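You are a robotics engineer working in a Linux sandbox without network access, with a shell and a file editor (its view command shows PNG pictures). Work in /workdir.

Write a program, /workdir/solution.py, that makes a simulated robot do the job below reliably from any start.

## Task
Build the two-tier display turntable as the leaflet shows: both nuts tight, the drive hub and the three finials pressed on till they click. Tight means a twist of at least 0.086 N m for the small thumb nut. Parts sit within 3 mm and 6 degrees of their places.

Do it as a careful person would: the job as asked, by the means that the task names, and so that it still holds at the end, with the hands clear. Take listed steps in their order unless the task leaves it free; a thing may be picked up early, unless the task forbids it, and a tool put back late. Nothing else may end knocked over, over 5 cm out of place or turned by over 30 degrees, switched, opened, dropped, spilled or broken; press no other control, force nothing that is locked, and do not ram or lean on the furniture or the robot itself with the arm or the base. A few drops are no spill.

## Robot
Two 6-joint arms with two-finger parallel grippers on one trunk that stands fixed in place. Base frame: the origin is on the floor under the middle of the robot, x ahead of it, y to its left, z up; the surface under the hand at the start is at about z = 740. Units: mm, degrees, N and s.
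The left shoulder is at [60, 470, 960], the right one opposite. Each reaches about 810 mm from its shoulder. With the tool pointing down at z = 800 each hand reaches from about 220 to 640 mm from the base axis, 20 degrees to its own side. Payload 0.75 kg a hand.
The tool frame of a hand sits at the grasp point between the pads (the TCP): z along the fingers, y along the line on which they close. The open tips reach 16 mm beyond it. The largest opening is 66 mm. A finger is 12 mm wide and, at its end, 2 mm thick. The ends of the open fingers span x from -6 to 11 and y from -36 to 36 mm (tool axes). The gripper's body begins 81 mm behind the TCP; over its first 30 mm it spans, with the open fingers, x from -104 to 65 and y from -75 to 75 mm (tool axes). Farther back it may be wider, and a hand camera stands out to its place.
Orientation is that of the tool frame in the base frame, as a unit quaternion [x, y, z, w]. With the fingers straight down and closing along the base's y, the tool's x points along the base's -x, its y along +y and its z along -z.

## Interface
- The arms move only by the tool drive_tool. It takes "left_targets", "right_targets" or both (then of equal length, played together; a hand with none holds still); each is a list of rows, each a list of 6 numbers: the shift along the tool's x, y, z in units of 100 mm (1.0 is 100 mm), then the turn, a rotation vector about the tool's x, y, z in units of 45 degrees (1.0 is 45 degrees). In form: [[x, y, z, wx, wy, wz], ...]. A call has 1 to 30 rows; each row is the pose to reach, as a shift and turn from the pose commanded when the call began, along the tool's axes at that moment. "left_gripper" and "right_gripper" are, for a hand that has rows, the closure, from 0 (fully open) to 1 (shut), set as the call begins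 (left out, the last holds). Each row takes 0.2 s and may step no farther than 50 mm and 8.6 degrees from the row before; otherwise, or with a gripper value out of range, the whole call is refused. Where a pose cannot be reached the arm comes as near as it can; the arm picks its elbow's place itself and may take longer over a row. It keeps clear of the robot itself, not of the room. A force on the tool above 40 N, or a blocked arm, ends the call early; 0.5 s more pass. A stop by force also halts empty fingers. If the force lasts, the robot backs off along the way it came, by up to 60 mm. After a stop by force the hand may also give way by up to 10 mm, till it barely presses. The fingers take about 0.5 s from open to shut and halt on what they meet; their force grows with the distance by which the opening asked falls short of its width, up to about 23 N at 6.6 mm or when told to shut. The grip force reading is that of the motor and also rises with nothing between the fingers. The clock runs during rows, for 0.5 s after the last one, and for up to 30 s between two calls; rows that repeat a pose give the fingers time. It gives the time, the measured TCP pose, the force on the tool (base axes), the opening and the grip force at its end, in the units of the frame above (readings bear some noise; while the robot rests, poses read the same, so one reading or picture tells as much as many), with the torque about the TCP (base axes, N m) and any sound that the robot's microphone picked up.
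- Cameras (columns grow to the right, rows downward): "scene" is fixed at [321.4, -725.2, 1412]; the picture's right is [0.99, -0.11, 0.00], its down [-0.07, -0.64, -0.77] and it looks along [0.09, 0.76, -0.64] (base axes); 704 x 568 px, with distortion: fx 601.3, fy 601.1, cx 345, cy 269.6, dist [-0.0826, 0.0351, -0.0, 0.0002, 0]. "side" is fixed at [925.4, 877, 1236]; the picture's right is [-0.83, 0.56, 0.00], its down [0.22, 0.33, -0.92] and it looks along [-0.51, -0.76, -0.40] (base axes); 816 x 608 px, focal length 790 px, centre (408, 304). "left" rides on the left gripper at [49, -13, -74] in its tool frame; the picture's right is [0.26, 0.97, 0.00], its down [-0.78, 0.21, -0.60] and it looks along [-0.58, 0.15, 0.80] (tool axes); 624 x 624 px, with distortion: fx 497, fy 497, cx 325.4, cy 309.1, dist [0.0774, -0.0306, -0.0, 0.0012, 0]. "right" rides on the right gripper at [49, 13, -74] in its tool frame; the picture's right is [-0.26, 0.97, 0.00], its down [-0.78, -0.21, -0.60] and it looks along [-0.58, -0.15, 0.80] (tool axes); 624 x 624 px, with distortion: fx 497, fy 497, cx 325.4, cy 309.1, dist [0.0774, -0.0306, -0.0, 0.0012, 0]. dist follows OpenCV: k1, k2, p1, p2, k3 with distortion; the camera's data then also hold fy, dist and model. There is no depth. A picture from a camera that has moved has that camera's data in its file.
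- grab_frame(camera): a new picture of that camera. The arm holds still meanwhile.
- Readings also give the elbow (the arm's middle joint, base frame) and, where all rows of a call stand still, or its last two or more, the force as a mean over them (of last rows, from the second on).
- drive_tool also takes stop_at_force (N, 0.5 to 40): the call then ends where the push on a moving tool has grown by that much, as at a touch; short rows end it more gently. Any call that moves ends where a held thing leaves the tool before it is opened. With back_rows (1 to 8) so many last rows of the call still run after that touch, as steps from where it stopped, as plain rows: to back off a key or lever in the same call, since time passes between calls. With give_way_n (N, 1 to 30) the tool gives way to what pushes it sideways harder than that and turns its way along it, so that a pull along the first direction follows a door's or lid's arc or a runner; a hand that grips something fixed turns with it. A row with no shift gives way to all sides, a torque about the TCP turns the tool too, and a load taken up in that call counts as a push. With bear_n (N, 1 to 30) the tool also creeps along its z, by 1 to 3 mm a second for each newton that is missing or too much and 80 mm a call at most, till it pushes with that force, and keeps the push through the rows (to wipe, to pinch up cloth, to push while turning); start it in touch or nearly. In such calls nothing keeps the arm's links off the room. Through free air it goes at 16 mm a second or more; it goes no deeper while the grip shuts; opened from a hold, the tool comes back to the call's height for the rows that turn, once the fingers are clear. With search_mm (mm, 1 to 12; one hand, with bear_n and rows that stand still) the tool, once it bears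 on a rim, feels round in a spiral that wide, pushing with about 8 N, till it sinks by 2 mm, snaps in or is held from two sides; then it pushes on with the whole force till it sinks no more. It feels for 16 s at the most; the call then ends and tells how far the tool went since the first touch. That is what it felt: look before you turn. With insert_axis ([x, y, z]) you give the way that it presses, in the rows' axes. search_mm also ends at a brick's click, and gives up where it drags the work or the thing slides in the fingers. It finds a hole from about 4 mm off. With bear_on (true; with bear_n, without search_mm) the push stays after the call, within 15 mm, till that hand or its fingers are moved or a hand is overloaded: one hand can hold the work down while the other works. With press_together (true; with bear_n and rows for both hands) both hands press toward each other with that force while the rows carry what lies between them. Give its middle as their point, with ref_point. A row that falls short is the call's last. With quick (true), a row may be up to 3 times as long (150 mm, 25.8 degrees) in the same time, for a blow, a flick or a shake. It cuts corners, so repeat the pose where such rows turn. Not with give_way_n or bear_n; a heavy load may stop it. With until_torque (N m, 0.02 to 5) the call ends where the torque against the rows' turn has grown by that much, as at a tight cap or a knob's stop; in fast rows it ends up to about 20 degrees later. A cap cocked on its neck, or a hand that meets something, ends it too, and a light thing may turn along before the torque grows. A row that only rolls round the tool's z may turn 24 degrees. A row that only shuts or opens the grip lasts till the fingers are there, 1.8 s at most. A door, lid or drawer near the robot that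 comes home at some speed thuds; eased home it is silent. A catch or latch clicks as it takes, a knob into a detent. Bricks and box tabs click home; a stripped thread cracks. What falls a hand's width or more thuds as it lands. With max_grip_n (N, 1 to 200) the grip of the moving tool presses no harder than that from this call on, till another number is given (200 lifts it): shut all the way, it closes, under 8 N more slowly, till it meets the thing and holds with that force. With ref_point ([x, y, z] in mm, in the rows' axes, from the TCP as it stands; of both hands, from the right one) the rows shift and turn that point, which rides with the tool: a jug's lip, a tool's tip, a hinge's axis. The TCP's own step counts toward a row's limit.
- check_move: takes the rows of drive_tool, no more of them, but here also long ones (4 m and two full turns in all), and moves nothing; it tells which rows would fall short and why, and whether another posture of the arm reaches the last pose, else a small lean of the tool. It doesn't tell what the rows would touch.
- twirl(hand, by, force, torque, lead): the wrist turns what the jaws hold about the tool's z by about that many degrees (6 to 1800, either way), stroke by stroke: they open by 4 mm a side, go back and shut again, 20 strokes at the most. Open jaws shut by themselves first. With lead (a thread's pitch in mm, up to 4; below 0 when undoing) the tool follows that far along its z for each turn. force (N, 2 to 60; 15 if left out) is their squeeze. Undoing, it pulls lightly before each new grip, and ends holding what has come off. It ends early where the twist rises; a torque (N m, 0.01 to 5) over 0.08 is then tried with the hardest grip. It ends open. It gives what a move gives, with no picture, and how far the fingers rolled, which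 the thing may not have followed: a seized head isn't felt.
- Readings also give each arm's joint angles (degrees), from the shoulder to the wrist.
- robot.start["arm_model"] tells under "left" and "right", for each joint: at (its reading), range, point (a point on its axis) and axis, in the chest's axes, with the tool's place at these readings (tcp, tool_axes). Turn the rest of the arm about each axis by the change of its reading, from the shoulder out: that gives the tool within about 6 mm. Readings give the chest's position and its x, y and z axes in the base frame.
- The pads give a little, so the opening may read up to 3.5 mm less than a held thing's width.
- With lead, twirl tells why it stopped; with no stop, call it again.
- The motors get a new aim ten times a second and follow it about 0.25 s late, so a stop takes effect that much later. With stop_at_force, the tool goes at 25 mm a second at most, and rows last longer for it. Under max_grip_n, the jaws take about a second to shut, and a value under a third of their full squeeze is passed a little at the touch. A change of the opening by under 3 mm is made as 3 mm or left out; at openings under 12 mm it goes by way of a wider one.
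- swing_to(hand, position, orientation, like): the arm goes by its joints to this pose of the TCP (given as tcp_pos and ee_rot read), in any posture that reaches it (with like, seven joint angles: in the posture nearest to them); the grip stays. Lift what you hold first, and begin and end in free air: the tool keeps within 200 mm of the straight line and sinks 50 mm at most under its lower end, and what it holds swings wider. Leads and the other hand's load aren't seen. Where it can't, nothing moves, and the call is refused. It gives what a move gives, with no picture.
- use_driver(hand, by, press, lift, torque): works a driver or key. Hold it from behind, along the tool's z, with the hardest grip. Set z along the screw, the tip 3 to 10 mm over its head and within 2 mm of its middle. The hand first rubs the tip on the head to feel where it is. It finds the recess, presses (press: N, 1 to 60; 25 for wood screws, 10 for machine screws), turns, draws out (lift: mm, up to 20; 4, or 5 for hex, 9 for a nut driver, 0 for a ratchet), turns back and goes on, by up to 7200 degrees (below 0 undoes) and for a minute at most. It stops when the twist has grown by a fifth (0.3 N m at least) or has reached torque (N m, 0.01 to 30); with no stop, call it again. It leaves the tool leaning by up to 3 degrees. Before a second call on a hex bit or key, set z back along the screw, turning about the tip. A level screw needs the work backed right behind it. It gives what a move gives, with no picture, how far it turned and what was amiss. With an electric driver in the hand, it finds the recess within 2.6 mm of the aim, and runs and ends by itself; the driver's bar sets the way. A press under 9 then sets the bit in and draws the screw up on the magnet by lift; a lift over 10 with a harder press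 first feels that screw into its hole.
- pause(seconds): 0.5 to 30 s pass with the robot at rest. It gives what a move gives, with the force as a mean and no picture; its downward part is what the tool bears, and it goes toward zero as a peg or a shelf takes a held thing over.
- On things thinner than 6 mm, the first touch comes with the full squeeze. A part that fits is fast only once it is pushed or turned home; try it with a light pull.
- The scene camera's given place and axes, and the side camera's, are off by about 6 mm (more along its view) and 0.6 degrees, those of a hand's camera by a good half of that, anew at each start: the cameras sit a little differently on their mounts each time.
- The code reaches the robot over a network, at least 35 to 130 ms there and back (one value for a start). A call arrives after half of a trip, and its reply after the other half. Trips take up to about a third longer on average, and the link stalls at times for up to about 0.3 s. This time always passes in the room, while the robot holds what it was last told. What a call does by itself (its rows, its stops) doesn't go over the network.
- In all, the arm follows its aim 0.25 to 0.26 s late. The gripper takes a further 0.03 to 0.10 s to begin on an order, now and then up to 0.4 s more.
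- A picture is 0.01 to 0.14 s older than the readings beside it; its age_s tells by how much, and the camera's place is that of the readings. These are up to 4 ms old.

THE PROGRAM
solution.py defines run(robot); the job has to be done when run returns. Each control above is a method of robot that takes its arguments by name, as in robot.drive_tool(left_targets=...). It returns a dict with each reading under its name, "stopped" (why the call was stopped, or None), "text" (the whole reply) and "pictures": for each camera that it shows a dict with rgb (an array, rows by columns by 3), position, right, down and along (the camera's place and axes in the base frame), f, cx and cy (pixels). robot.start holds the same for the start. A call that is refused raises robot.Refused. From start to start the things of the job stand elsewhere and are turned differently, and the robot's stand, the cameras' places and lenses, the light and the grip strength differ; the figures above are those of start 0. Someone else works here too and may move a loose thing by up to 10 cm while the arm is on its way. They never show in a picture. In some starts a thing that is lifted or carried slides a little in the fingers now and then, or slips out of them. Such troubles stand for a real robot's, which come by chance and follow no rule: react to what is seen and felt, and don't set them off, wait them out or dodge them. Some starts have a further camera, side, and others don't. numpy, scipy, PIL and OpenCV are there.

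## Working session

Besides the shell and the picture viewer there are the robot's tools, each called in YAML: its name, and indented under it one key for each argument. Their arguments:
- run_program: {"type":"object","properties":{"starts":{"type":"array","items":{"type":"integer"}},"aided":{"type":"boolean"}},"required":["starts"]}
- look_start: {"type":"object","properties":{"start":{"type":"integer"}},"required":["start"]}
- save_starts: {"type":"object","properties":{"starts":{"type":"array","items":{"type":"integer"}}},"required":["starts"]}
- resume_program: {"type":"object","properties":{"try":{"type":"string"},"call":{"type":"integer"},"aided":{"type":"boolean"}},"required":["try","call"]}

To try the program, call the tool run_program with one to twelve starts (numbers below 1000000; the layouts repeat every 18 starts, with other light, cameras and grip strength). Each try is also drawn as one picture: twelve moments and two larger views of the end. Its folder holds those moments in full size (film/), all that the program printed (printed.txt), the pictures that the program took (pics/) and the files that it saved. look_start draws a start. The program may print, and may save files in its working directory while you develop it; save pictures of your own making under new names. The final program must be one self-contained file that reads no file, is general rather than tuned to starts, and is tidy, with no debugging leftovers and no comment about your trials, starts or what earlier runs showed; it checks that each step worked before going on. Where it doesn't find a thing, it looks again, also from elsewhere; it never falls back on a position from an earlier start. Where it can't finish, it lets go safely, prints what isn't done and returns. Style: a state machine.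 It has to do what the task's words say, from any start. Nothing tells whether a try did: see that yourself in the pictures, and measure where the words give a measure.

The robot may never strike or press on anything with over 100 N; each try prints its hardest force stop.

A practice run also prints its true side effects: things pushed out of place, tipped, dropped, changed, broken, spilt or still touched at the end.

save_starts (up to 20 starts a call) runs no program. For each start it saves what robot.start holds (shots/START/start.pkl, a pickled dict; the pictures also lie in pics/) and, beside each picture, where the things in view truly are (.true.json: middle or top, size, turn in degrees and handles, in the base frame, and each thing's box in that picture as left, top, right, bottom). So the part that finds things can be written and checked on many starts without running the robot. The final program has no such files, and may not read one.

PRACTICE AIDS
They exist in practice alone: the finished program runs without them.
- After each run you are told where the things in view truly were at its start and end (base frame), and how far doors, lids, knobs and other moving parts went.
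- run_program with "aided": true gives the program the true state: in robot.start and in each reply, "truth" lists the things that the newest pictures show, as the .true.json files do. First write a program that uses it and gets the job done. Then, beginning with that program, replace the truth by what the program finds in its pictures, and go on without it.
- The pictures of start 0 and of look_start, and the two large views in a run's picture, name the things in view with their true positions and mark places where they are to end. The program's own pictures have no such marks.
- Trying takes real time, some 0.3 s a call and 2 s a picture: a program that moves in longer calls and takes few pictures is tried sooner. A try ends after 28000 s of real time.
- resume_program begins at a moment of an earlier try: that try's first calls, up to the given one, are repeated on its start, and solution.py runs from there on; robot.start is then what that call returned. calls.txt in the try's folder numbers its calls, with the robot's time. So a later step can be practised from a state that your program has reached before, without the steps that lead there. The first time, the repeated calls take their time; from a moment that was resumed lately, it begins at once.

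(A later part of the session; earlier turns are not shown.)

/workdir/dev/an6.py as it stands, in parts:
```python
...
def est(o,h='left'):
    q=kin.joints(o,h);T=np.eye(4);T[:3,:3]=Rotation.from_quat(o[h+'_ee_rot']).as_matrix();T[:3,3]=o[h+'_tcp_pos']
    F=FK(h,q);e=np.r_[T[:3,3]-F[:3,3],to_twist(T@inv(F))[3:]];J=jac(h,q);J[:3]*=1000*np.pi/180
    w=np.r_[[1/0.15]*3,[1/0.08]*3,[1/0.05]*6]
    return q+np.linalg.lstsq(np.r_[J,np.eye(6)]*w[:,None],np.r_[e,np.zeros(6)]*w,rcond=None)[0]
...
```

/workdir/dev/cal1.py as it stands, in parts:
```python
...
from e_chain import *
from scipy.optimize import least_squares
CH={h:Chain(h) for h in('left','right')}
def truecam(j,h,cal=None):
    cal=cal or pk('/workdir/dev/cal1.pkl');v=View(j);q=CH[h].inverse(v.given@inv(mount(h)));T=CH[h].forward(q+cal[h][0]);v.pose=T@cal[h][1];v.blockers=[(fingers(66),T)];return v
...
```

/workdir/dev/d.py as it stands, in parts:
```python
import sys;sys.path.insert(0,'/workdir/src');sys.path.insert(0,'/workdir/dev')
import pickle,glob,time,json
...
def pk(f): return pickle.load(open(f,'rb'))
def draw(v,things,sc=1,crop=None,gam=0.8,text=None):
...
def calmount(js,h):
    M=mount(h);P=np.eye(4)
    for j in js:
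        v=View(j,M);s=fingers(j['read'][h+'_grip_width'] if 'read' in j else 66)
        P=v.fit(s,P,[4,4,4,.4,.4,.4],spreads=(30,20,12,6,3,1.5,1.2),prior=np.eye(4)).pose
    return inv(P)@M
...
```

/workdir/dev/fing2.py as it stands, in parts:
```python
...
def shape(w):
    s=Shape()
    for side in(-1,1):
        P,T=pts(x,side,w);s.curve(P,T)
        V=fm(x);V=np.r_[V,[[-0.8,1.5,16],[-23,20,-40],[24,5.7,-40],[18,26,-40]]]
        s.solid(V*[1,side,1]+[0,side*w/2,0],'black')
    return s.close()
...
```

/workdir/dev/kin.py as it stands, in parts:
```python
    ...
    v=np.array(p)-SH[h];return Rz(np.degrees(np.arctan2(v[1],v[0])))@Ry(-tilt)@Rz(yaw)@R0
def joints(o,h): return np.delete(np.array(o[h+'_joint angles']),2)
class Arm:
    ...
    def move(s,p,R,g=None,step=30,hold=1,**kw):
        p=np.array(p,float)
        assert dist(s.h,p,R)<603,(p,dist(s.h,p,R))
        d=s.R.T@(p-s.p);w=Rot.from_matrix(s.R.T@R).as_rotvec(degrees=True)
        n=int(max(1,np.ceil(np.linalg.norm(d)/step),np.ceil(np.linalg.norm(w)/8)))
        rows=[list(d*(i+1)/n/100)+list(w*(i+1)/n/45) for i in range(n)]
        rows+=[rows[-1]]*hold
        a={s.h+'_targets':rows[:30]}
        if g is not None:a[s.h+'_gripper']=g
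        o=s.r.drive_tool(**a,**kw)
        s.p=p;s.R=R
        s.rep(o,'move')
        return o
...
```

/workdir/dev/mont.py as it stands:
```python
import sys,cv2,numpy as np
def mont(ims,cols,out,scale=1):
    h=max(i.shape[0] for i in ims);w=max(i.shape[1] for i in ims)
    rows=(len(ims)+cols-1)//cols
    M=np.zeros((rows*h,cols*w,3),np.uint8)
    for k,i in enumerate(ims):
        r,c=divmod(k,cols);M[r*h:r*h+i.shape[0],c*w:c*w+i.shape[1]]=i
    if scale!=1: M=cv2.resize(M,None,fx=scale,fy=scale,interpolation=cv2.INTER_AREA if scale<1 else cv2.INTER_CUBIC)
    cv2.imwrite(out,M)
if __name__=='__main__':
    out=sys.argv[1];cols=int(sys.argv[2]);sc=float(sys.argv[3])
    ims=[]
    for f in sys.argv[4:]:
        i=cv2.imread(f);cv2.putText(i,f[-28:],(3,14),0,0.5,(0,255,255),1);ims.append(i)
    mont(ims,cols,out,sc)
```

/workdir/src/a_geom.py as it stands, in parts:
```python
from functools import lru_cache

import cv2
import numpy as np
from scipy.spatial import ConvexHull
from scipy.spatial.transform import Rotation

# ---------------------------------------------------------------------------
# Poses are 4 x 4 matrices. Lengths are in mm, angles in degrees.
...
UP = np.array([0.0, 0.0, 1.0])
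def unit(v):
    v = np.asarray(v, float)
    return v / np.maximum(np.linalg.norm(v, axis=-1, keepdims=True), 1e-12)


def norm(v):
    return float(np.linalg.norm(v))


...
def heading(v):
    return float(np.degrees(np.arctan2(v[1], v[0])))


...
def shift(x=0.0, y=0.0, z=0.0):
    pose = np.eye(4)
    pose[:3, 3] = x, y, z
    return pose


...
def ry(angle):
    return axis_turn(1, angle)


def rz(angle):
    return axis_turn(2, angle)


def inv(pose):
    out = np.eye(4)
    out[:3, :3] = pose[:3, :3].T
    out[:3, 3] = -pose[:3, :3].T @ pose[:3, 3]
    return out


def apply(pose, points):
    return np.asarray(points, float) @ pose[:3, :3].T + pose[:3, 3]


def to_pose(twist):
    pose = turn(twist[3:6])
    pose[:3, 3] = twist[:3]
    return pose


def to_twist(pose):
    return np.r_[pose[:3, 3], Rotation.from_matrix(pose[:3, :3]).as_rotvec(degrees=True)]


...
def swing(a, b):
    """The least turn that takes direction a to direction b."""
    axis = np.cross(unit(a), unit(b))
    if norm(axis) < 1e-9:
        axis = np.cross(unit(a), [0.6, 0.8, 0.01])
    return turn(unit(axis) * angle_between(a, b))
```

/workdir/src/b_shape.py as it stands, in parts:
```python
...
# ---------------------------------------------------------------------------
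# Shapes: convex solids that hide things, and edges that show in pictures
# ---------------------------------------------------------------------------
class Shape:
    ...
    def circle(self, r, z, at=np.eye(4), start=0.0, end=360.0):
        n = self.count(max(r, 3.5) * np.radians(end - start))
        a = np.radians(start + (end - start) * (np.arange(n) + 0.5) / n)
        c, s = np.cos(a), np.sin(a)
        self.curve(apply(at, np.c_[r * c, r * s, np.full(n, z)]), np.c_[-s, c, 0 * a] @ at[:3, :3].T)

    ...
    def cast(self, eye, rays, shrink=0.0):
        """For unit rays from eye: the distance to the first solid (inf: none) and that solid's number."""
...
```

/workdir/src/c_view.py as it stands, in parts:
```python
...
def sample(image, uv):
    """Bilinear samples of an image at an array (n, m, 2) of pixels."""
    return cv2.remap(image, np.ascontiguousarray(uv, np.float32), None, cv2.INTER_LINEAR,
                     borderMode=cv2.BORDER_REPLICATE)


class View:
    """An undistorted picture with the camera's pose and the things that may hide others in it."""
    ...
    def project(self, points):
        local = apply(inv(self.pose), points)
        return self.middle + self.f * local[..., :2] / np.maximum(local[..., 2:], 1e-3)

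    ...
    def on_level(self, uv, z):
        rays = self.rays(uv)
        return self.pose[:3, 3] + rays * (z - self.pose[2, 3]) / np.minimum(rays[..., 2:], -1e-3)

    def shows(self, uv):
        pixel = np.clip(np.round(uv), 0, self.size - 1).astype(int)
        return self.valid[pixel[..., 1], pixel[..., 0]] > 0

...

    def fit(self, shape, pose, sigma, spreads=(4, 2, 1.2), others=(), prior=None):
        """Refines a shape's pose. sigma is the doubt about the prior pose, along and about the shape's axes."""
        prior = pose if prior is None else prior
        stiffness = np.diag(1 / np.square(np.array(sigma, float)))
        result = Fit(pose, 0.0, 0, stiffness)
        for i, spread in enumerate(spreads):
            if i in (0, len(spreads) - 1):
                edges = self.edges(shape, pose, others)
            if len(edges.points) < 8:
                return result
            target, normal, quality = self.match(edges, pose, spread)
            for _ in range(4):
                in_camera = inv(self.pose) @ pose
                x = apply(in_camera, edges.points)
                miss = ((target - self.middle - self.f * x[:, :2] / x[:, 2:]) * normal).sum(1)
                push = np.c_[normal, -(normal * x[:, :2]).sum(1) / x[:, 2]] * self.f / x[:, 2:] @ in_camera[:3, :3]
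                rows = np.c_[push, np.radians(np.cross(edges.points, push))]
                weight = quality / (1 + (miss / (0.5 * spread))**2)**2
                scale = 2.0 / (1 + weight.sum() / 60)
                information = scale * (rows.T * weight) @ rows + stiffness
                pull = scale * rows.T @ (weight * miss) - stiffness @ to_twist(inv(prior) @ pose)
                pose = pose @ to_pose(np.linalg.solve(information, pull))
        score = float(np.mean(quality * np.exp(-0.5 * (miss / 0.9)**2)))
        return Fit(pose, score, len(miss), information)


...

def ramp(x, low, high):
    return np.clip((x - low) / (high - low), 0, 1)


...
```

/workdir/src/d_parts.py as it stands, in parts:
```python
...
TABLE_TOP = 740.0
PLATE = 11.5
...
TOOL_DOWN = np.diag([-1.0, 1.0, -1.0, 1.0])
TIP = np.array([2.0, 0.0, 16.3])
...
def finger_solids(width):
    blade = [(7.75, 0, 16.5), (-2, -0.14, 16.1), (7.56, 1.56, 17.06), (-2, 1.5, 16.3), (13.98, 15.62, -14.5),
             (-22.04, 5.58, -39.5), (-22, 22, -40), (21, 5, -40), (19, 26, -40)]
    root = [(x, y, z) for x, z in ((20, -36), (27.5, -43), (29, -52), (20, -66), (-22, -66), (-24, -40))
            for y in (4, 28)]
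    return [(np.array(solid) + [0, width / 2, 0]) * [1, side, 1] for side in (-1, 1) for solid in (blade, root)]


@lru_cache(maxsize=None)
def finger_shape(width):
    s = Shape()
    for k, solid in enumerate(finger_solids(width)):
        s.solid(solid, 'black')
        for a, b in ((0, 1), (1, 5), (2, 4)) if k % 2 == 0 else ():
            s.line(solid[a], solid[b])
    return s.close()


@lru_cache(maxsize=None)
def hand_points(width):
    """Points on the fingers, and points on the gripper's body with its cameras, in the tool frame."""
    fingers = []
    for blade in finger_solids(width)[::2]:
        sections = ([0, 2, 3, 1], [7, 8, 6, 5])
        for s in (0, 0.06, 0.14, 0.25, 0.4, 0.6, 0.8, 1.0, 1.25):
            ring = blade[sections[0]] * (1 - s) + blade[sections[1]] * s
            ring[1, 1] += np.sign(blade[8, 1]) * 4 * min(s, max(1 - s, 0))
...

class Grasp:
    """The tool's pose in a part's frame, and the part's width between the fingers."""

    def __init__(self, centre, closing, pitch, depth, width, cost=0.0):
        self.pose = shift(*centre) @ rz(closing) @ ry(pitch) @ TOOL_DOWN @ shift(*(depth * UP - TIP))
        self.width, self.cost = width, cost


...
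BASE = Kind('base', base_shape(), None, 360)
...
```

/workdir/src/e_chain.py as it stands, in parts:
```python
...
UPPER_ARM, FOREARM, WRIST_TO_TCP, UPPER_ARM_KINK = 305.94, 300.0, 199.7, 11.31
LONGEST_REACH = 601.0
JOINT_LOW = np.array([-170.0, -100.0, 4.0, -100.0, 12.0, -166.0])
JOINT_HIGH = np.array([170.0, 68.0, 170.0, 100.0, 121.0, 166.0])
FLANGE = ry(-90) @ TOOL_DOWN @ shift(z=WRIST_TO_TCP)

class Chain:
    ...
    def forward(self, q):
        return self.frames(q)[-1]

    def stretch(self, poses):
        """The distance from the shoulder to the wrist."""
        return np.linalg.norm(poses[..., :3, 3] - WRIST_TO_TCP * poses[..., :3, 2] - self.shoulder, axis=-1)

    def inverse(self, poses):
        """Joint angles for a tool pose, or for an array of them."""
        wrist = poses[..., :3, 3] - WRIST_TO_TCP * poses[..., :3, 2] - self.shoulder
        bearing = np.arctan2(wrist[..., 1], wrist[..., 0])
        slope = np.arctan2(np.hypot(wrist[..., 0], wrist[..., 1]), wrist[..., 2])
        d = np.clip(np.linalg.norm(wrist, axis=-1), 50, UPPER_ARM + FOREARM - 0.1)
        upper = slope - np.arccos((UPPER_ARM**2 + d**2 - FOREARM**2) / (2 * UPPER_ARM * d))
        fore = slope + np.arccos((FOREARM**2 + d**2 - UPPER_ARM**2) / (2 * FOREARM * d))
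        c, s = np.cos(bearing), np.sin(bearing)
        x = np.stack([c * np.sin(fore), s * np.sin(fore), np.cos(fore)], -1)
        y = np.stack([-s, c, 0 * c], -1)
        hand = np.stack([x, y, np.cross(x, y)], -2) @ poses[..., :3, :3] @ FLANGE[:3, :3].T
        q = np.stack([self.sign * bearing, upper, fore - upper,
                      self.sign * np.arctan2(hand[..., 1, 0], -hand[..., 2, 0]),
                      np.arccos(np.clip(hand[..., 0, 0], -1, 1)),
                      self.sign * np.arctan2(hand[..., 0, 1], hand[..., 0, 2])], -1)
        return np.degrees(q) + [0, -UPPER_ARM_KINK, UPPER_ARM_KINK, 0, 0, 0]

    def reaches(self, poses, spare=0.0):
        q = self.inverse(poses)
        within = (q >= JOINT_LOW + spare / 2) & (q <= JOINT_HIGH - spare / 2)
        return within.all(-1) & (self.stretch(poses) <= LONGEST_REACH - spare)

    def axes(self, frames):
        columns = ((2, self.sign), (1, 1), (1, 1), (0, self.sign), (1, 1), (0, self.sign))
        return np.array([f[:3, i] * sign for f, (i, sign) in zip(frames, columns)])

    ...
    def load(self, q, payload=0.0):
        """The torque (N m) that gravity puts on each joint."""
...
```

```bash
cd /workdir; python - <<'E'
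s=open('src/d_parts.py').read()
a=s.index("@lru_cache(maxsize=None)\ndef hand_points");b=s.index("class Grasp:")
s=s[:a]+'''@lru_cache(maxsize=None)
def hand_points(width):
    """Points on the finger tips, on the rest of the fingers, and on the gripper's body and cameras."""
    rings = []
    for s in (0, 0.05, 0.11, 0.18, 0.26, 0.36, 0.48, 0.62, 0.8, 1.0, 1.25):
        blade = finger_solids(width)[2]
        ring = blade[[0, 2, 3, 1]] * (1 - s) + blade[[7, 8, 6, 5]] * s
        ring[1, 1] += 4 * min(s, max(1 - s, 0))
        ring = np.concatenate([np.linspace(ring[i - 1], ring[i], 2 + int(4 * s), False) for i in range(4)])
        rings.append(np.r_[ring, ring * [1, -1, 1]])
    body = [(x, y, z) for x in (-30, -10, 10, 30) for y in np.arange(-75, 76, 15) for z in (-81, -111)]
    body += [(x, y, z) for x in (-104, -88, -72, -55) for y in (-25, -8, 8, 25) for z in (-81, -130)]
    body += [(49 + x, y, -74 + z) for x, z in ((17, 0), (12, 12), (0, 17), (-12, 12), (20, -30))
             for y in (-28, -14, 0, 14, 28)]
    return np.concatenate(rings[:5]), np.concatenate(rings[5:]), np.array(body, float)


'''+s[b:]
s=s.replace("ry(33)","ry(38.5)")
open('src/d_parts.py','w').write(s)

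s=open('src/c_view.py').read()
s=s.replace('''    def fit(self, shape, pose, sigma, spreads=(4, 2, 1.2), others=(), prior=None):
        """Refines a shape's pose. sigma is the doubt about the prior pose, along and about the shape's axes."""
        prior = pose if prior is None else prior
        stiffness = np.diag(1 / np.square(np.array(sigma, float)))
''','''    def fit(self, shape, pose, stiffness, spreads=(4, 2, 1.2), others=(), prior=None):
        """Refines a shape's pose, which is held to the prior one with the given stiffness."""
        prior = pose if prior is None else prior
        if np.ndim(stiffness) == 1: stiffness = np.diag(1 / np.square(np.array(stiffness, float)))  # dev
''')
s=s.replace('''def ramp(x, low, high):''','''def doubt(pose, sigma, frame=np.eye(4)):
    """The stiffness that holds a pose within sigma, along and about the axes of a frame."""
    axes = np.kron(np.eye(2), frame[:3, :3].T @ pose[:3, :3])
    return axes.T @ np.diag(1 / np.square(np.array(sigma, float))) @ axes


def ramp(x, low, high):''')
open('src/c_view.py','w').write(s)

s=open('src/e_chain.py').read()
s=s.replace('''LONGEST_REACH = 601.0
JOINT_LOW = np.array([-170.0, -100.0, 4.0, -100.0, 12.0, -166.0])
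JOINT_HIGH = np.array([170.0, 68.0, 170.0, 100.0, 121.0, 166.0])
''','''JOINT_LOW = np.array([-170.0, -100.0, 25.0, -100.0, 12.0, -170.0])
JOINT_HIGH = np.array([170.0, 67.0, 160.0, 100.0, 123.0, 170.0])
''')
a=s.index("    def stretch(");b=s.index("    def inverse(")
s=s[:a]+s[b:]
a=s.index("    def reaches(");b=s.index("    def axes(")
s=s[:a]+s[b:]
open('src/e_chain.py','w').write(s)
E
cat > src/f_arm.py <<'E'
from e_chain import *  # dev

# ---------------------------------------------------------------------------
# Driving one arm. Each joint trails its aim by a sag and by a slack from friction.
# ---------------------------------------------------------------------------

FULL_OPENING = 66.0
JOINT_STIFFNESS = np.array([43.0, 265.0, 227.0, 10.0, 37.0, 10.0])


class Stopped(Exception):
    """The robot ended a move early."""


class Arm(Chain):
    """An arm with its calibration. Poses are true ones, joint angles are as the robot reads them."""

    def __init__(self, robot, side):
        super().__init__(side)
        self.robot, self.side = robot, side
        along, right = unit([-0.577, -0.1525 * self.sign, 0.8025]), unit([-0.1525 * self.sign, 0.577, 0])
        self.listed_mount = shift(48.7, 13 * self.sign, -73.3)
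        self.listed_mount[:3, :3] = np.c_[right, np.cross(along, right), along]
        self.mount, self.offsets = self.listed_mount, np.zeros(6)
        self.bias, self.slack_scale, self.way = np.zeros(6), np.ones(6), np.zeros(6)
        self.payload, self.heard = 0.0, ''
        self.note(robot.start)
        self.aim, self.in_step = self.q - self.lag(self.q, 0), False

    @property
    def pose(self):
        return self.forward(self.q + self.offsets)

    def joints(self, poses):
        return self.inverse(poses) - self.offsets

    def room(self, poses):
        """How many degrees the joints stay inside their limits at these poses."""
        q = self.joints(poses)
        return np.minimum(q - JOINT_LOW, JOINT_HIGH - q).min(-1)

    def note(self, reply):
        """Takes the readings from a reply, merging the rounded joint angles with the rounded pose."""
        q = np.delete(np.array(reply[self.side + '_joint angles'], float), 2)
        model = self.forward(q)
        rotation = Rotation.from_quat(reply[self.side + '_ee_rot']) * Rotation.from_matrix(model[:3, :3].T)
        miss = np.r_[reply[self.side + '_tcp_pos'] - model[:3, 3], rotation.as_rotvec(degrees=True), np.zeros(6)]
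        weights = 1 / np.repeat([0.15, 0.08, 0.05, 0.05], 3)
        rows = np.r_[self.jacobian(q), np.eye(6)] * weights[:, None]
        self.q = q + np.linalg.lstsq(rows, miss * weights, rcond=None)[0]
        self.width = float(reply[self.side + '_grip_width'])
        self.reply = reply
        self.heard += ' '.join(line for line in reply['text'].lower().splitlines() if 'sound' in line)

    def view(self, picture):
        view = View(picture)
        view.q = self.inverse(view.given @ inv(self.listed_mount))
        view.arm, view.width = self, self.width
        return self.register(view)

    def register(self, view):
        """Places one of this arm's views by the present calibration."""
        view.tool = self.forward(view.q + self.offsets)
        view.pose = view.tool @ self.mount
        view.blockers = [(finger_shape(round(view.width)), view.tool)]
        return view

    def look(self):
        picture = self.robot.grab_frame(camera=self.side)['pictures'][self.side]
        view = self.view(picture)
        keep(view, picture)  # dev
        return view

    def slack(self, q):
        return np.array([0.15, 0.5 + 0.087 * abs(self.load(q)[1]), 0.3, 0.12, 0.25, 0.17])

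    def lag(self, q, way):
        """By how much the joints stand beyond their aims after moving that way."""
        sag = np.array([0, 0.21 * self.load(q)[1], 0.3, 0, 0.15, 0]) + self.deflection(q, self.payload * 9.81)
        return sag + self.bias - way * self.slack(q) * self.slack_scale

    def deflection(self, q, force, point=TIP):
        """How far the joints give under a downward force at a point of the tool."""
        jacobian = self.jacobian(q)
        lever = self.forward(q)[:3, :3] @ point
        sink = -(jacobian[2] + np.radians(np.cross(jacobian[3:].T, lever))[:, 2])
        return np.degrees(np.degrees(sink) * force / 1000 / JOINT_STIFFNESS)

    def learn(self, way):
        """Updates the lag of the joints that were just driven through free air."""
        miss = (self.q - self.aim - self.lag(self.q, way)) * (way != 0)
        reversed_ = way * self.way < 0
        change = np.clip(-0.1 * way * miss * reversed_ / np.maximum(self.slack(self.q), 0.4), -0.1, 0.1)
        self.slack_scale = np.clip(self.slack_scale + change, 0.4, 1.8)
        self.bias += (self.q - self.aim - self.lag(self.q, way)) * (way != 0)
        self.way = np.where(way != 0, way, self.way)

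    def send(self, aims, opening=None, **options):
        """Drives through joint aims, one a row."""
        rows = []
        for aim in aims:
            last = rows[-1] if rows else self.aim
            step = to_twist(inv(self.forward(last)) @ self.forward(aim))
            count = int(max(norm(step[:3]) / 47, norm(step[3:]) / 8.2)) + 1
            rows += list(np.linspace(last, aim, count + 1)[1:])
        if opening is not None:
            options[self.side + '_gripper'] = float(np.clip(1 - opening / FULL_OPENING, 0, 1))
        for first in range(0, len(rows), 30):
            origin, part = inv(self.forward(self.aim)), rows[first:first + 30]
            targets = [(to_twist(origin @ self.forward(aim)) / np.repeat([100, 45], 3)).tolist() for aim in part]
            self.note(self.robot.drive_tool(**{self.side + '_targets': targets}, **options))
            self.aim = part[-1]
            trace(self)  # dev
            if self.reply['stopped']:
                self.lose_step()
                raise Stopped(self.reply['stopped'])

    def lose_step(self):
        """The robot has changed the aim by itself; it is taken to lie where the arm stands."""
        self.bias = np.zeros(6)
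        self.aim, self.in_step = self.q.copy(), False

    def regain_step(self):
        """Sets the aim anew, in free air."""
        self.bias = np.zeros(6)
        q = np.clip(self.q, JOINT_LOW, JOINT_HIGH)
        aim = q - self.lag(q, 0)
        pose = self.forward(aim)
        self.note(self.robot.swing_to(hand=self.side, position=pose[:3, 3].tolist(),
                                      orientation=Rotation.from_matrix(pose[:3, :3]).as_quat().tolist(),
                                      like=np.insert(aim, 2, 0).tolist()))
        self.aim, self.in_step = aim, True

    def follow(self, path, opening=None, push=0.0, rest=1, free=True):
        """Drives through joint angles, one a row, taking up the slack and adding a downward push."""
        aims, last = [], self.q
        for k, q in enumerate(path):
            way = np.sign(q - last) * (np.abs(q - last) > 0.02 / np.sqrt(len(path)))
            aims.append(q - self.lag(q, way) + self.deflection(q, push * (k + 1) / len(path)))
            last = q
        self.send(aims + aims[-1:] * rest, opening)
        if free:
            self.learn(way)

    def sweep(self, corners, opening=None, speed=1.0):
        """Goes through joint angles at an even pace, starting and ending gently."""
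        corners = np.array([self.q, *corners])
        dense = np.concatenate([np.linspace(a, b, 8, False) for a, b in zip(corners, corners[1:])] + [corners[-1:]])
        poses = [self.forward(q) for q in dense]
        steps = [to_twist(inv(a) @ b) for a, b in zip(poses, poses[1:])]
        gone = np.cumsum([0] + [max(norm(s[:3]) / 42, norm(s[3:]) / 7.5, 1e-6) for s in steps])
        k = np.arange(int(gone[-1] / speed) + 3)
        pace = np.cumsum(np.minimum(1, np.minimum(0.5 * (k + 1), 0.12 * 2.5**k[::-1].clip(0, 9))))
        marks = pace / pace[-1] * gone[-1]
        self.follow(np.array([np.interp(marks, gone, column) for column in dense.T]).T, opening, rest=2)

    def slide(self, offset, step=6.0, opening=None, push=0.0, free=True):
        """Shifts the tool in a straight line."""
        start, length = self.pose, norm(offset)
        marks = np.r_[min(0.3, length / 2), np.linspace(0, length, int(length / step) + 2)[1:]]
        path = [self.within(self.joints(shift(*(unit(offset) * mark)) @ start)) for mark in marks]
        self.follow(path, opening, push, free=free)

    def within(self, q):
        return np.clip(q, JOINT_LOW - 1, JOINT_HIGH + 1)

    def error(self, target, point, along):
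        """How far a point of the tool has yet to go along a line, and by how much it is beside it."""
        offset = apply(target, point) - apply(self.pose, point)
        return float(offset @ along), norm(offset - along * (offset @ along))

    def on_line(self, target, point, along, ahead, lean):
        """The pose that puts a point of the tool on its line to a target.

        The big joints move in jumps, so the wrist stays on its own line while that leans the tool but little.
        """
        wrist = -WRIST_TO_TCP * UP
        goal, arm = apply(target, point), target[:3, :3] @ (wrist - point)
        aside = apply(self.pose, wrist) - goal - arm
        aside -= along * (aside @ arm) / (along @ arm)
        tilt = swing(arm, arm + aside) if norm(aside) < np.radians(lean) * norm(arm) else np.eye(4)
        return shift(*(goal - along * ahead)) @ tilt @ shift(*-goal) @ target

    def advance(self, target, point, along, ahead, step=8.0, lean=0.6, push=0.0, free=True):
        """Moves along the line to a target, till the point is still so far from it."""
        now = self.error(target, point, along)[0]
        marks = np.linspace(now, ahead, int(abs(now - ahead) / step) + 2)[1:]
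        if abs(now - ahead) > 3:
            marks = np.insert(marks, len(marks) - 1, ahead + np.sign(now - ahead))
        path = [self.within(self.joints(self.on_line(target, point, along, mark, lean))) for mark in marks]
        self.follow(path, push=push, free=free)

    def align(self, target, point, along, tolerance, lean=0.6):
        """Corrects the tool sideways till it is on its line; tells whether that worked."""
        for _ in range(7):
            ahead, beside = self.error(target, point, along)
            turned = norm(to_twist(inv(target) @ self.pose)[3:])
            log('   align', round(ahead, 1), round(beside, 2), round(turned, 2))  # dev
            if beside < tolerance and turned < lean + 0.3:
                return True
            pose = self.on_line(target, point, along, ahead, lean)
            sunk = (apply(self.pose, -WRIST_TO_TCP * UP) - apply(pose, -WRIST_TO_TCP * UP)) @ along
            self.follow([self.within(self.joints(shift(*(along * sunk)) @ pose))])
        return self.error(target, point, along)[1] < 2 * tolerance

    def jaws(self, opening, rows=4):
        self.send([self.aim] * rows, opening)
E
cat > src/g_world.py <<'E'
from f_arm import *  # dev

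# ---------------------------------------------------------------------------
# What stands where, as a list of things and as a map of heights
# ---------------------------------------------------------------------------

MAP_CORNER, MAP_SIZE = np.array([-100, -900]), np.array([1100, 1800])
STAND_FRONT, STAND_TOP = 200, 912.0


class Thing:
    """A part or a fixture at a pose."""

    def __init__(self, kind, pose):
        self.kind, self.pose, self.done, self.mapped = kind, pose, False, None

    @property
    def centre(self):
        return apply(self.pose, self.kind.shape.centre)

    @property
    def bottom(self):
        return apply(self.pose, self.kind.shape.corners)[:, 2].min()

    @property
    def body(self):
        return self.kind.shape, self.pose

    def relief(self):
        """The map cells around the thing, and its height over each."""
        if self.mapped is None or self.mapped[0] is not self.pose:
            corners = apply(self.pose, self.kind.shape.corners)[:, :2] - MAP_CORNER
            low, high = (np.clip(c, 0, MAP_SIZE).astype(int) for c in (corners.min(0), corners.max(0) + 2))
            x, y = np.mgrid[low[0]:high[0], low[1]:high[1]] + MAP_CORNER[:, None, None]
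            eye = self.centre + 2e4 * UP
            rays = unit(np.c_[x.ravel(), y.ravel(), np.full(x.size, self.centre[2])] - eye)
            distance = self.kind.shape.cast(apply(inv(self.pose), eye), rays @ self.pose[:3, :3])[0]
            heights = np.maximum(eye[2] + distance * rays[:, 2], 0).reshape(x.shape)
            self.mapped = self.pose, np.s_[low[0]:high[0], low[1]:high[1]], heights
        return self.mapped[1:]


class Heights:
    """The height of the scene over each square millimetre, also with all things grown sideways."""

    def __init__(self, things, floor, hollow=None):
        self.map = np.full(MAP_SIZE, floor, np.float32)
        if hollow is not None and hollow.bottom < floor:
            centre = (hollow.centre[:2] - MAP_CORNER).astype(int)
            cv2.circle(self.map, centre[::-1].tolist(), 50, float(hollow.bottom), -1)
        self.map[:STAND_FRONT - MAP_CORNER[0]] = STAND_TOP
        for thing in things:
            cells, heights = thing.relief()
            self.map[cells] = np.maximum(self.map[cells], heights)
        self.grown = {0: self.map}

    def under(self, points, margin=0):
        if margin not in self.grown:
            disc = cv2.getStructuringElement(cv2.MORPH_ELLIPSE if margin < 9 else cv2.MORPH_RECT,
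                                             (2 * margin + 1,) * 2)
            self.grown[margin] = cv2.dilate(self.map, disc)
        cell = np.clip(points[..., :2] - MAP_CORNER + 0.5, 0, MAP_SIZE - 1).astype(int)
        return self.grown[margin][cell[..., 0], cell[..., 1]]

    def gap(self, poses, points, margin):
        """For each pose, how far the lowest of some points stays above the grown scene."""
        points = points @ poses[..., :3, :3].swapaxes(-1, -2) + poses[..., None, :3, 3]
        return (points[..., 2] - self.under(points, margin)).min(-1)

    def hand_gap(self, poses, opening, spare=0):
        tips, fingers, body = hand_points(round(opening))
        return np.minimum.reduce([self.gap(poses, tips, 1 + spare), self.gap(poses, fingers, 3 + spare) - 1,
                                  self.gap(poses, body, 8 + spare) - 4])


def route(arm, goal, heights, opening, load=None):
    """Joint angles that lead to a pose over everything in the way; load are points of a held part."""
    start, end = np.clip(arm.q, JOINT_LOW, JOINT_HIGH), arm.joints(goal)

    def raised(q, height):
        pose = arm.forward(q + arm.offsets)
        pose[2, 3] = max(pose[2, 3], height)
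        inward = unit((arm.shoulder - pose[:3, 3]) * [1, 1, 0])
        for _ in range(40):
            if arm.joints(pose)[2] >= JOINT_LOW[2]:
                break
            pose[:3, 3] += 2 * inward
        return np.clip(arm.joints(pose), JOINT_LOW, JOINT_HIGH)

    def gaps(qs):
        poses = np.array([arm.forward(q + arm.offsets) for q in qs])
        gap = heights.hand_gap(poses, opening, 12)
        return gap if load is None else np.minimum(gap, heights.gap(poses, load, 13))

    lowest = min(arm.pose[2, 3], goal[2, 3])
    for height in np.arange(lowest, 1100, 12):
        corners = [raised(start, height), raised(end, height)]
        if gaps(np.linspace(*corners, 50)).min() > 14:
            break
    return corners + [end]


def viewpoints(arm, target, distance, heights):
    """The reachable tool poses from which the camera looks at a point from that far."""
    poses = np.array([rz(a) @ ry(b) @ TOOL_DOWN for a in range(0, 360, 15) for b in range(-40, 41, 8)])
    poses[:, :3, 3] = target - poses[:, :3, :3] @ apply(arm.mount, distance * UP)
    poses = poses[arm.room(poses) > 4]
    sight = apply(arm.mount, np.outer(np.linspace(0, 0.7 * distance, 12), UP))
    clear = (heights.hand_gap(poses, FULL_OPENING, 12) > 14) & (heights.gap(poses, sight, 13) > 10)
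    return poses[clear]


def slant(arm, poses):
    """The angle between the camera's axis and the vertical."""
    return np.degrees(np.arccos(np.clip(-poses[..., 2, :3] @ arm.mount[:3, 2], -1, 1)))
E
cat > src/h_find.py <<'E'
from g_world import *  # dev

# ---------------------------------------------------------------------------
# Finding things in pictures, and calibrating the arms on the base plate
# ---------------------------------------------------------------------------


def peaks(view, kind, level, face, yaws, count=3):
    """Likely poses of a flat thing at a level, from the edges of its face at that height."""
    grid = np.stack(np.meshgrid(*[np.arange(-450, 450, 2.5)] * 2, [0], indexing='ij'), -1)[:, :, 0]
    grid += view.on_level(view.middle, level + face)
    uv = view.project(grid)
    lab = sample(cv2.GaussianBlur(view.lab, (0, 0), 1.2), uv)
    gx, gy = np.gradient(lab, axis=(0, 1))
    scale = view.shows(uv) / ((gx**2 + gy**2).sum(2) + (0.04 * (lab[..., 0] + 30))**2)
    fields = [cv2.GaussianBlur(np.float32(f.sum(2) * scale), (0, 0), 1.0) for f in (gx**2 - gy**2, 2 * gx * gy)]
    edges = kind.shape.edges
    edges = edges[(np.abs(edges[:, 2] - face) < 4.5) & (np.abs(edges[:, 5]) < 0.1)]
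    reach = int(np.abs(edges[:, :2]).max() * 1.45 / 2.5) + 1
    best, best_yaw = np.full(uv.shape[:2], -1.0), np.zeros(uv.shape[:2])
    for yaw in yaws:
        cells = np.round(apply(rz(yaw), edges[:, :3])[:, :2] / 2.5).astype(int) + reach
        angle = 2 * (np.arctan2(edges[:, 4], edges[:, 3]) + np.radians(yaw + 90))
        score = 0
        for field, weight in zip(fields, (np.cos(angle), np.sin(angle))):
            kernel = np.zeros((2 * reach + 1,) * 2, np.float32)
            np.add.at(kernel, tuple(cells.T), weight / len(edges))
            score = score + cv2.filter2D(field, -1, kernel, borderType=cv2.BORDER_CONSTANT)
        best_yaw[score > best] = yaw
        best = np.maximum(best, score)
    found = []
    for _ in range(count):
        i, j = np.unravel_index(best.argmax(), best.shape)
        found.append((float(best[i, j]), shift(*grid[i, j, :2], level) @ rz(best_yaw[i, j])))
        best[max(i - 8, 0):i + 9, max(j - 8, 0):j + 9] = -1
    return found


def fit_base(view, guess, reach):
    """The base plate in a view, from a guess that may be off by some pixels and, at first, in size."""
    best = None
    for nearer in (0, 12, -12, 24, -24):
        towards = unit(view.pose[:3, 3] - guess[:3, 3]) * nearer
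        pose = view.slide(BASE.shape, shift(*towards) @ guess, reach)[0]
        fit = view.fit(BASE.shape, pose, doubt(pose, [20, 20, 20, 6, 6, 6]), (10, 8, 6, 4, 3, 2, 1.5))
        fit = view.fit(BASE.shape, fit.pose, doubt(pose, [20, 20, 20, 6, 6, 6]), (3, 1.5, 1.2))
        if best is None or fit.score > best.score:
            best = fit
        if best.score > 0.55:
            break
    return best


def find_base(views):
    """The best sighting of the base plate in some views, as (view, fit), or None."""
    level = TABLE_TOP + 20
    options = [(score, k, pose) for k, view in enumerate(views)
               for score, pose in peaks(view, BASE, level, 4, range(-45, 45, 6), 1)]
    for _, k, pose in sorted(options, key=lambda option: -option[0])[:4]:
        fits = [fit_base(views[k], pose @ rz(yaw), 8) for yaw in (0, 90, 180, 270)]
        best = max(fits, key=lambda fit: fit.score)
        if best.score > 0.4 and best.count > 200:
            return views[k], best
    return None


def fit_fingers(arm, view):
    """The camera's pose on the gripper from the fingers' edges, and how well they fit."""
    view = copy(view)
    view.pose, view.blockers, pose = arm.listed_mount, [], np.eye(4)
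    stiffness = doubt(pose, [4, 4, 4, 0.4, 0.4, 0.4])
    fit = view.fit(finger_shape(round(view.width)), pose, stiffness, (30, 20, 12, 6, 3, 1.5, 1.2))
    return inv(fit.pose) @ arm.listed_mount, fit.score


def calibrate(arms, sightings, base):
    """Finds the joint offsets, the cameras' mounts and the base's pose from (view, fit) sightings of the base."""
    seen = [(arms.index(view.arm), view.q, inv(fit.pose) @ view.pose,
             np.linalg.cholesky(np.linalg.inv(np.linalg.inv(fit.information)
                                              + np.diag(np.repeat([0.2, 0.04], 3)**2))).T)
            for view, fit in sightings]
    level = shift(*base[:3, 3]) @ rz(heading(base[:, 0]))
    expected = np.r_[[30, 30, 30, 10], np.tile([2] * 6 + [1, 1, 1, 0.3, 0.3, 0.15], 2)]

    def unpack(x):
        mounts = [to_pose(x[10 + 12 * i:16 + 12 * i]) @ arm.finger_mount for i, arm in enumerate(arms)]
        return level @ shift(*x[:3]) @ rz(x[3]), [x[4:10], x[16:22]], mounts

    def misses(x):
        pose, offsets, mounts = unpack(x)
        rows = [weight @ to_twist(camera @ inv(arms[i].forward(q + offsets[i]) @ mounts[i]) @ pose)
                for i, q, camera, weight in seen]
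        return np.concatenate(rows + [x / expected])

    x = least_squares(misses, np.zeros(28), x_scale=expected).x
    x = least_squares(misses, x, x_scale=expected, loss='soft_l1', f_scale=2).x
    pose, offsets, mounts = unpack(x)
    for arm, offset, mount in zip(arms, offsets, mounts):
        arm.offsets, arm.mount = offset, mount
    log('calibrated', len(seen), 'rms', round(misses(x)[:-28].std(), 2), to_twist(pose), x[4:].reshape(4, 6))  # dev
    return pose
E
python - <<'E'
s=open('/workdir/src/a_geom.py').read()
s=s.replace("from functools import lru_cache\n","from copy import copy\nfrom functools import lru_cache\n",1).replace("from scipy.spatial import ConvexHull\n","from scipy.optimize import least_squares\nfrom scipy.spatial import ConvexHull\n")
s=s.replace("import Rotation\n","import Rotation\nfrom devlog import log, keep, trace, checkpoint  # dev\n",1)
open('/workdir/src/a_geom.py','w').write(s)
E
cat > src/devlog.py <<'E'
import pickle,os,time
import numpy as np
np.set_printoptions(suppress=True,linewidth=200,precision=2)
S=dict(robot=None,n=0,loud=True,calls=0,t0=time.time(),now=0)
def log(*a):
    line=' '.join(str(x) for x in a)
    if S['robot'] is None:
        if S['loud']: print(line)
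        return
    with open('log.txt','a') as f: f.write(f"[{S['calls']} {S['now']:.0f}s {time.time()-S['t0']:.0f}r] {line}\n")
def keep(view,picture):
    if S['robot'] is None: return
    os.makedirs('views',exist_ok=True)
    import cv2
    p={k:v for k,v in picture.items() if k!='rgb'};p['jpg']=cv2.imencode('.jpg',picture['rgb'][:,:,::-1],[1,97,cv2.IMWRITE_JPEG_SAMPLING_FACTOR,cv2.IMWRITE_JPEG_SAMPLING_FACTOR_444])[1]
    a=view.arm;view.number=S['calls']
    pickle.dump(dict(picture=p,side=a.side,width=a.width,offsets=a.offsets,mount=a.mount),open(f"views/{S['calls']:04d}.pkl",'wb'))
STD=('t:','left_','right_','chest ','left joints','right joints')
def trace(arm):
    if S['robot'] is None: return
    r=arm.reply
    with open('trace.txt','a') as f: f.write(f"[{S['calls']} {r['t']:.1f}] {arm.side[0]} p{arm.pose[:3,3].round(1)} q{arm.q.round(2)} lag{(arm.q-arm.aim).round(2)} w{arm.width} F{r[arm.side+'_contact_force']} T{r[arm.side+'_wrist_torque']}\n")
class Spy:
    def __init__(s,robot,calls=0):
        s.r=robot;s.start=robot.start;s.Refused=robot.Refused;S['robot']=s;S['calls']=calls;S['t0']=time.time()
    def __getattr__(s,name):
        if name.startswith('__'): raise AttributeError(name)
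        f=getattr(s.r,name)
        def g(**k):
            try: o=f(**k)
            except s.Refused as e:
                log('REFUSED',name,str(e)[:300]);raise
            S['calls']+=1;S['now']=o.get('t',S['now'])
            extra=[l for l in o['text'].splitlines() if not l.startswith(STD)] if name!='grab_frame' else []
            if extra or o.get('stopped'): log('REPLY',name,o.get('stopped'),extra)
            return o
        return g
    def __reduce__(s): return (type(None),())
def checkpoint(job):
    if S['robot'] is None: return
    os.makedirs('ck',exist_ok=True)
    import io
    from d_parts import Kind
    from c_view import View
    class P(pickle.Pickler):
        def persistent_id(s,o):
            if isinstance(o,Kind): return 'kind:'+o.name
            if isinstance(o,View): return 'view'
            if isinstance(o,Spy): return 'robot'
    with open(f"ck/{S['calls']:04d}.pkl",'wb') as f: P(f).dump(job)
def restore(path,robot=None):
    import d_parts
    class U(pickle.Unpickler):
        def persistent_load(s,p):
            return getattr(d_parts,p[5:].upper()) if p.startswith('kind:') else robot if p=='robot' else None
    return U(open(path,'rb')).load()
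E
cat > src/j_job.py <<'E'
from h_find import *  # dev

# ---------------------------------------------------------------------------
# The job, as a state machine
# ---------------------------------------------------------------------------


class Job:
    """Each state is a method that returns the next state, or None at the end."""

    def __init__(self, robot):
        self.robot = robot
        self.arms = [Arm(robot, 'left'), Arm(robot, 'right')]
        self.things, self.views, self.floor = [], [], TABLE_TOP + 100
        self.active = None

    def heights(self, without=None):
        return Heights([thing for thing in self.things if thing is not without], self.floor, without)

    def travel(self, arm, pose, opening=None, load=None, heights=None):
        if self.active not in (None, arm):
            self.park(self.active)
        self.active = arm
        if not arm.in_step:
            arm.regain_step()
        arm.sweep(route(arm, pose, heights or self.heights(), max(arm.width, opening or 0), load), opening)

    def park(self, arm):
        self.active = arm
        self.travel(arm, shift(350, -400 * arm.sign, 980) @ TOOL_DOWN, FULL_OPENING)
        self.active = None

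    def look_at(self, arm, target, distance, wanted_slant=25):
        """A view of a point from about that far, or None where the arm can't get one."""
        heights = self.heights()
        for reach in (distance, 1.2 * distance, 1.5 * distance, 0.8 * distance):
            poses = viewpoints(arm, target, reach, heights)
            if len(poses):
                effort = np.abs(arm.joints(poses) - arm.q).max(1)
                cost = np.abs(slant(arm, poses) - wanted_slant) + 0.15 * effort
                self.travel(arm, poses[cost.argmin()], FULL_OPENING, heights=heights)
                return arm.look()
        return None

    def survey(self):
        for arm in self.arms:
            self.park(arm)
        for arm in self.arms:
            views = []
            for x, y in ((380, 590), (590, 590), (590, 350), (380, 350), (380, 110), (590, 110)):
                views.append(self.look_at(arm, np.array([x, -y * arm.sign, TABLE_TOP]), 350))
            views = [view for view in views if view]
            mounts = sorted((fit_fingers(arm, view) for view in views), key=lambda found: -found[1])
            log('fingers', np.array([np.r_[to_twist(m @ inv(arm.listed_mount)), s] for m, s in mounts]))  # dev
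            change = np.median([to_twist(mount @ inv(arm.listed_mount)) for mount, _ in mounts[:5]], axis=0)
            arm.mount = arm.finger_mount = to_pose(change) @ arm.listed_mount
            self.views += [arm.register(view) for view in views]
        return self.calibrate

    def calibrate(self):
        sightings = [find_base(self.views)]
        base = sightings[0][1].pose
        log('base', to_twist(base), sightings[0][1].score)  # dev
        for arm in self.arms[::-1]:
            heights = self.heights()
            poses = np.concatenate([viewpoints(arm, base[:3, 3], far, heights) for far in (190, 250, 320, 400)])
            poses = poses[(slant(arm, poses) < 58) & (np.abs(arm.joints(poses)[:, 5]) < 120)]
            joints, chosen = arm.joints(poses), [int(poses[:, 2, 3].argmin())]
            near = 250 / np.linalg.norm(poses[:, :3, 3] - base[:3, 3], axis=1).clip(200)
            while len(chosen) < 7:
                apart = np.linalg.norm((joints[:, None] - joints[chosen]) * [4, 2, 1, 2, 1, 1], axis=2)
                chosen.append(int((apart.min(1) * near).argmax()))
            while chosen:
                k = min(chosen, key=lambda k: np.abs(joints[k] - arm.q).max())
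                chosen.remove(k)
                self.travel(arm, poses[k], FULL_OPENING, heights=heights)
                view = arm.look()
                self.views.append(view)
                fit = fit_base(view, base, 70)
                log('base view', arm.side, view.q, round(fit.score, 2), fit.count, to_twist(fit.pose))  # dev
                if fit.score > 0.4:
                    sightings.append((view, fit))
        self.base = calibrate(self.arms, sightings, base)
        self.floor = self.base[2, 3] - PLATE
        for view in self.views:
            view.arm.register(view)
        checkpoint(self)  # dev
        return None


def run(robot):
    state = Job(robot).survey
    while state:
        state = state()
E
cat > solution.py <<'E'
import os,sys
os.environ['OMP_NUM_THREADS']=os.environ['OPENBLAS_NUM_THREADS']='1'
sys.path.insert(0,'/workdir/src')
import devlog,j_job
def run(robot):
    j_job.run(devlog.Spy(robot))
E
cat > dev/t.py <<'E'
import sys;sys.path.insert(0,'/workdir/src');sys.path.insert(0,'/workdir/dev')
import pickle,glob,time,json
from j_job import *
import devlog
from mont import mont
from d import pk,draw,top
class Fake:
    Refused=RuntimeError
    def __init__(s,n=1): s.start=pk(f'/workdir/shots/{n}/start.pkl')
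def lview(f,arms=None):
    j=pk(f);p=j['picture'];p['rgb']=cv2.imdecode(p['jpg'],1)[:,:,::-1]
    if arms: a=arms[j['side']=='right']
    else:
        a=Arm(Fake(),j['side']);a.offsets,a.mount=j['offsets'],j['mount']
    a.width=j['width'];v=a.view(p);v.number=int(f[-8:-4]);return v
def crop(v,P,half,things=(),sc=400,gam=0.75,text=None):
    c=v.project(np.array(P,float));r=max(half*v.f/np.linalg.norm(P-v.pose[:3,3]),6)
    im=cv2.resize(draw(v,list(things),sc/2/int(r),(*c,r),gam=gam),(sc,sc),interpolation=cv2.INTER_AREA)
    if text: cv2.putText(im,text,(3,14),0,0.45,(0,0,0),3);cv2.putText(im,text,(3,14),0,0.45,(0,255,255),1)
    return im
E
export OMP_NUM_THREADS=1 OPENBLAS_NUM_THREADS=1; python - <<'E'
import sys;sys.path.insert(0,'dev')
from t import *
job=Job(Fake(1));H=job.heights()
for arm in job.arms:
    print(arm.q,arm.pose[:3,3])
    for x, y in ((380, 590), (590, 590), (590, 350), (380, 350), (380, 110), (590, 110)):
        t=time.time();P=viewpoints(arm,np.array([x,-y*arm.sign,740.]),350,H);c=np.abs(slant(arm,P)-25)+.15*np.abs(arm.joints(P)-arm.q).max(1);k=c.argmin()
        r=route(arm,P[k],H,66);arm.q=r[-1]
        print(len(P),P[k,:3,3],slant(arm,P[k]).round(),arm.joints(P[k]),round(time.time()-t,2))
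arm=job.arms[0]
vs=[]
for k in (0,5,10):
    j=pk(f'runs/007_start1/base_{k:02d}.pkl');arm.width=66;vs.append(arm.view(j))
t=time.time();v,f=find_base(vs);print(to_twist(f.pose),f.score,f.count,time.time()-t)
print(fit_fingers(arm,vs[0]))
print(arm.deflection(arm.q,10))
E
```

```text
[52.02 18.07 80.02  0.02 82.71 51.93] [333.4  119.76 984.7 ]Traceback (most recent call last):
  File "<stdin>", line 7, in <module>
ValueError: attempt to get argmin of an empty sequence
```

```bash
cd /workdir; python - <<'E'
s=open('src/g_world.py').read()
s=s.replace("    poses = poses[arm.room(poses) > 4]\n","    poses = poses[(arm.room(poses) > 4) & (poses[:, 2, 3] > heights.lowest_view)]\n")
s=s.replace("        self.grown = {0: self.map}\n","        self.grown = {0: self.map}\n        self.lowest_view = floor + (50 if things else 125)\n")
open('src/g_world.py','w').write(s)
s=open('src/j_job.py').read()
s=s.replace("TABLE_TOP + 100","TABLE_TOP + 10")
open('src/j_job.py','w').write(s)
E
export OMP_NUM_THREADS=1 OPENBLAS_NUM_THREADS=1; python - <<'E'
import sys;sys.path.insert(0,'dev')
from t import *
job=Job(Fake(1));H=job.heights()
for arm in job.arms:
    print(arm.q,arm.pose[:3,3])
    for x, y in ((380, 590), (590, 590), (590, 350), (380, 350), (380, 110), (590, 110)):
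        t=time.time();P=viewpoints(arm,np.array([x,-y*arm.sign,740.]),350,H);c=np.abs(slant(arm,P)-25)+.15*np.abs(arm.joints(P)-arm.q).max(1);k=c.argmin()
        r=route(arm,P[k],H,66);arm.q=r[-1]
        print(len(P),P[k,:3,3],slant(arm,P[k]).round(),arm.joints(P[k]),round(time.time()-t,2))
arm=job.arms[0]
vs=[]
for k in (0,5,10):
    j=pk(f'runs/007_start1/base_{k:02d}.pkl');arm.width=66;vs.append(arm.view(j))
t=time.time();v,f=find_base(vs);print(to_twist(f.pose),f.score,f.count,time.time()-t)
print(fit_fingers(arm,vs[0]))
print(arm.deflection(arm.q,10))
E
```

```text
[52.02 18.07 80.02  0.02 82.71 51.93] [333.4  119.76 984.7 ]
157 [387.2  460.88 966.85] 29.0 [ -3.03  -1.72 110.59   7.92  73.76  69.57] 0.04
95 [531.67 474.58 966.85] 29.0 [-2.82 27.96 68.21  5.36 89.78 41.88] 0.01
97 [513.43 287.69 981.74] 22.0 [ 18.35  38.65  48.12   9.09 106.5   34.92] 0.01
158 [369.92 251.8  981.74] 22.0 [26.81  5.54 99.74 16.46 76.19 82.65] 0.01
122 [289.91  69.63 981.74] 22.0 [54.56 27.66 66.96 13.02 94.7  54.57] 0.01
40 [463.42 136.47 966.85] 29.0 [ 39.1   44.34  39.55   1.3  104.01   9.33] 0.01
[28.18 16.6  81.34 -0.01 82.91 27.99] [ 445.57 -263.51  989.24]
157 [ 353.53 -463.42  966.85] 29.0 [ -3.26  -6.59 116.12   6.92  74.98  54.69] 0.01
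95 [ 503.79 -493.61  966.85] 29.0 [-4.58 23.16 75.97  3.43 88.11 25.09] 0.01
97 [ 499.91 -309.63  981.74] 22.0 [ 17.95  34.75  54.98   5.06 105.47  18.65] 0.01
158 [ 322.17 -270.    981.74] 22.0 [ 29.1    1.31 105.11  13.81  82.18  56.18] 0.01
122 [ 281.8  -120.08  981.74] 22.0 [54.48 21.73 76.46  6.6  96.39 24.37] 0.01
40 [ 474.58 -168.33  966.85] 29.0 [ 36.5   40.54  46.47  -1.2  100.9   -8.64] 0.01
[491.06  89.49 758.94  -1.51   1.79   1.77] 0.7075780162342747 792 1.3424010276794434
(array([[  0.26,  -0.78,  -0.58,  49.94],
       [  0.97,   0.21,   0.15, -14.73],
       [  0.  ,  -0.6 ,   0.8 , -75.7 ],
       [  0.  ,   0.  ,   0.  ,   1.  ]]), 0.9244671287464826)
[-0.    1.12  0.67 -0.29 -0.49  0.  ]
```

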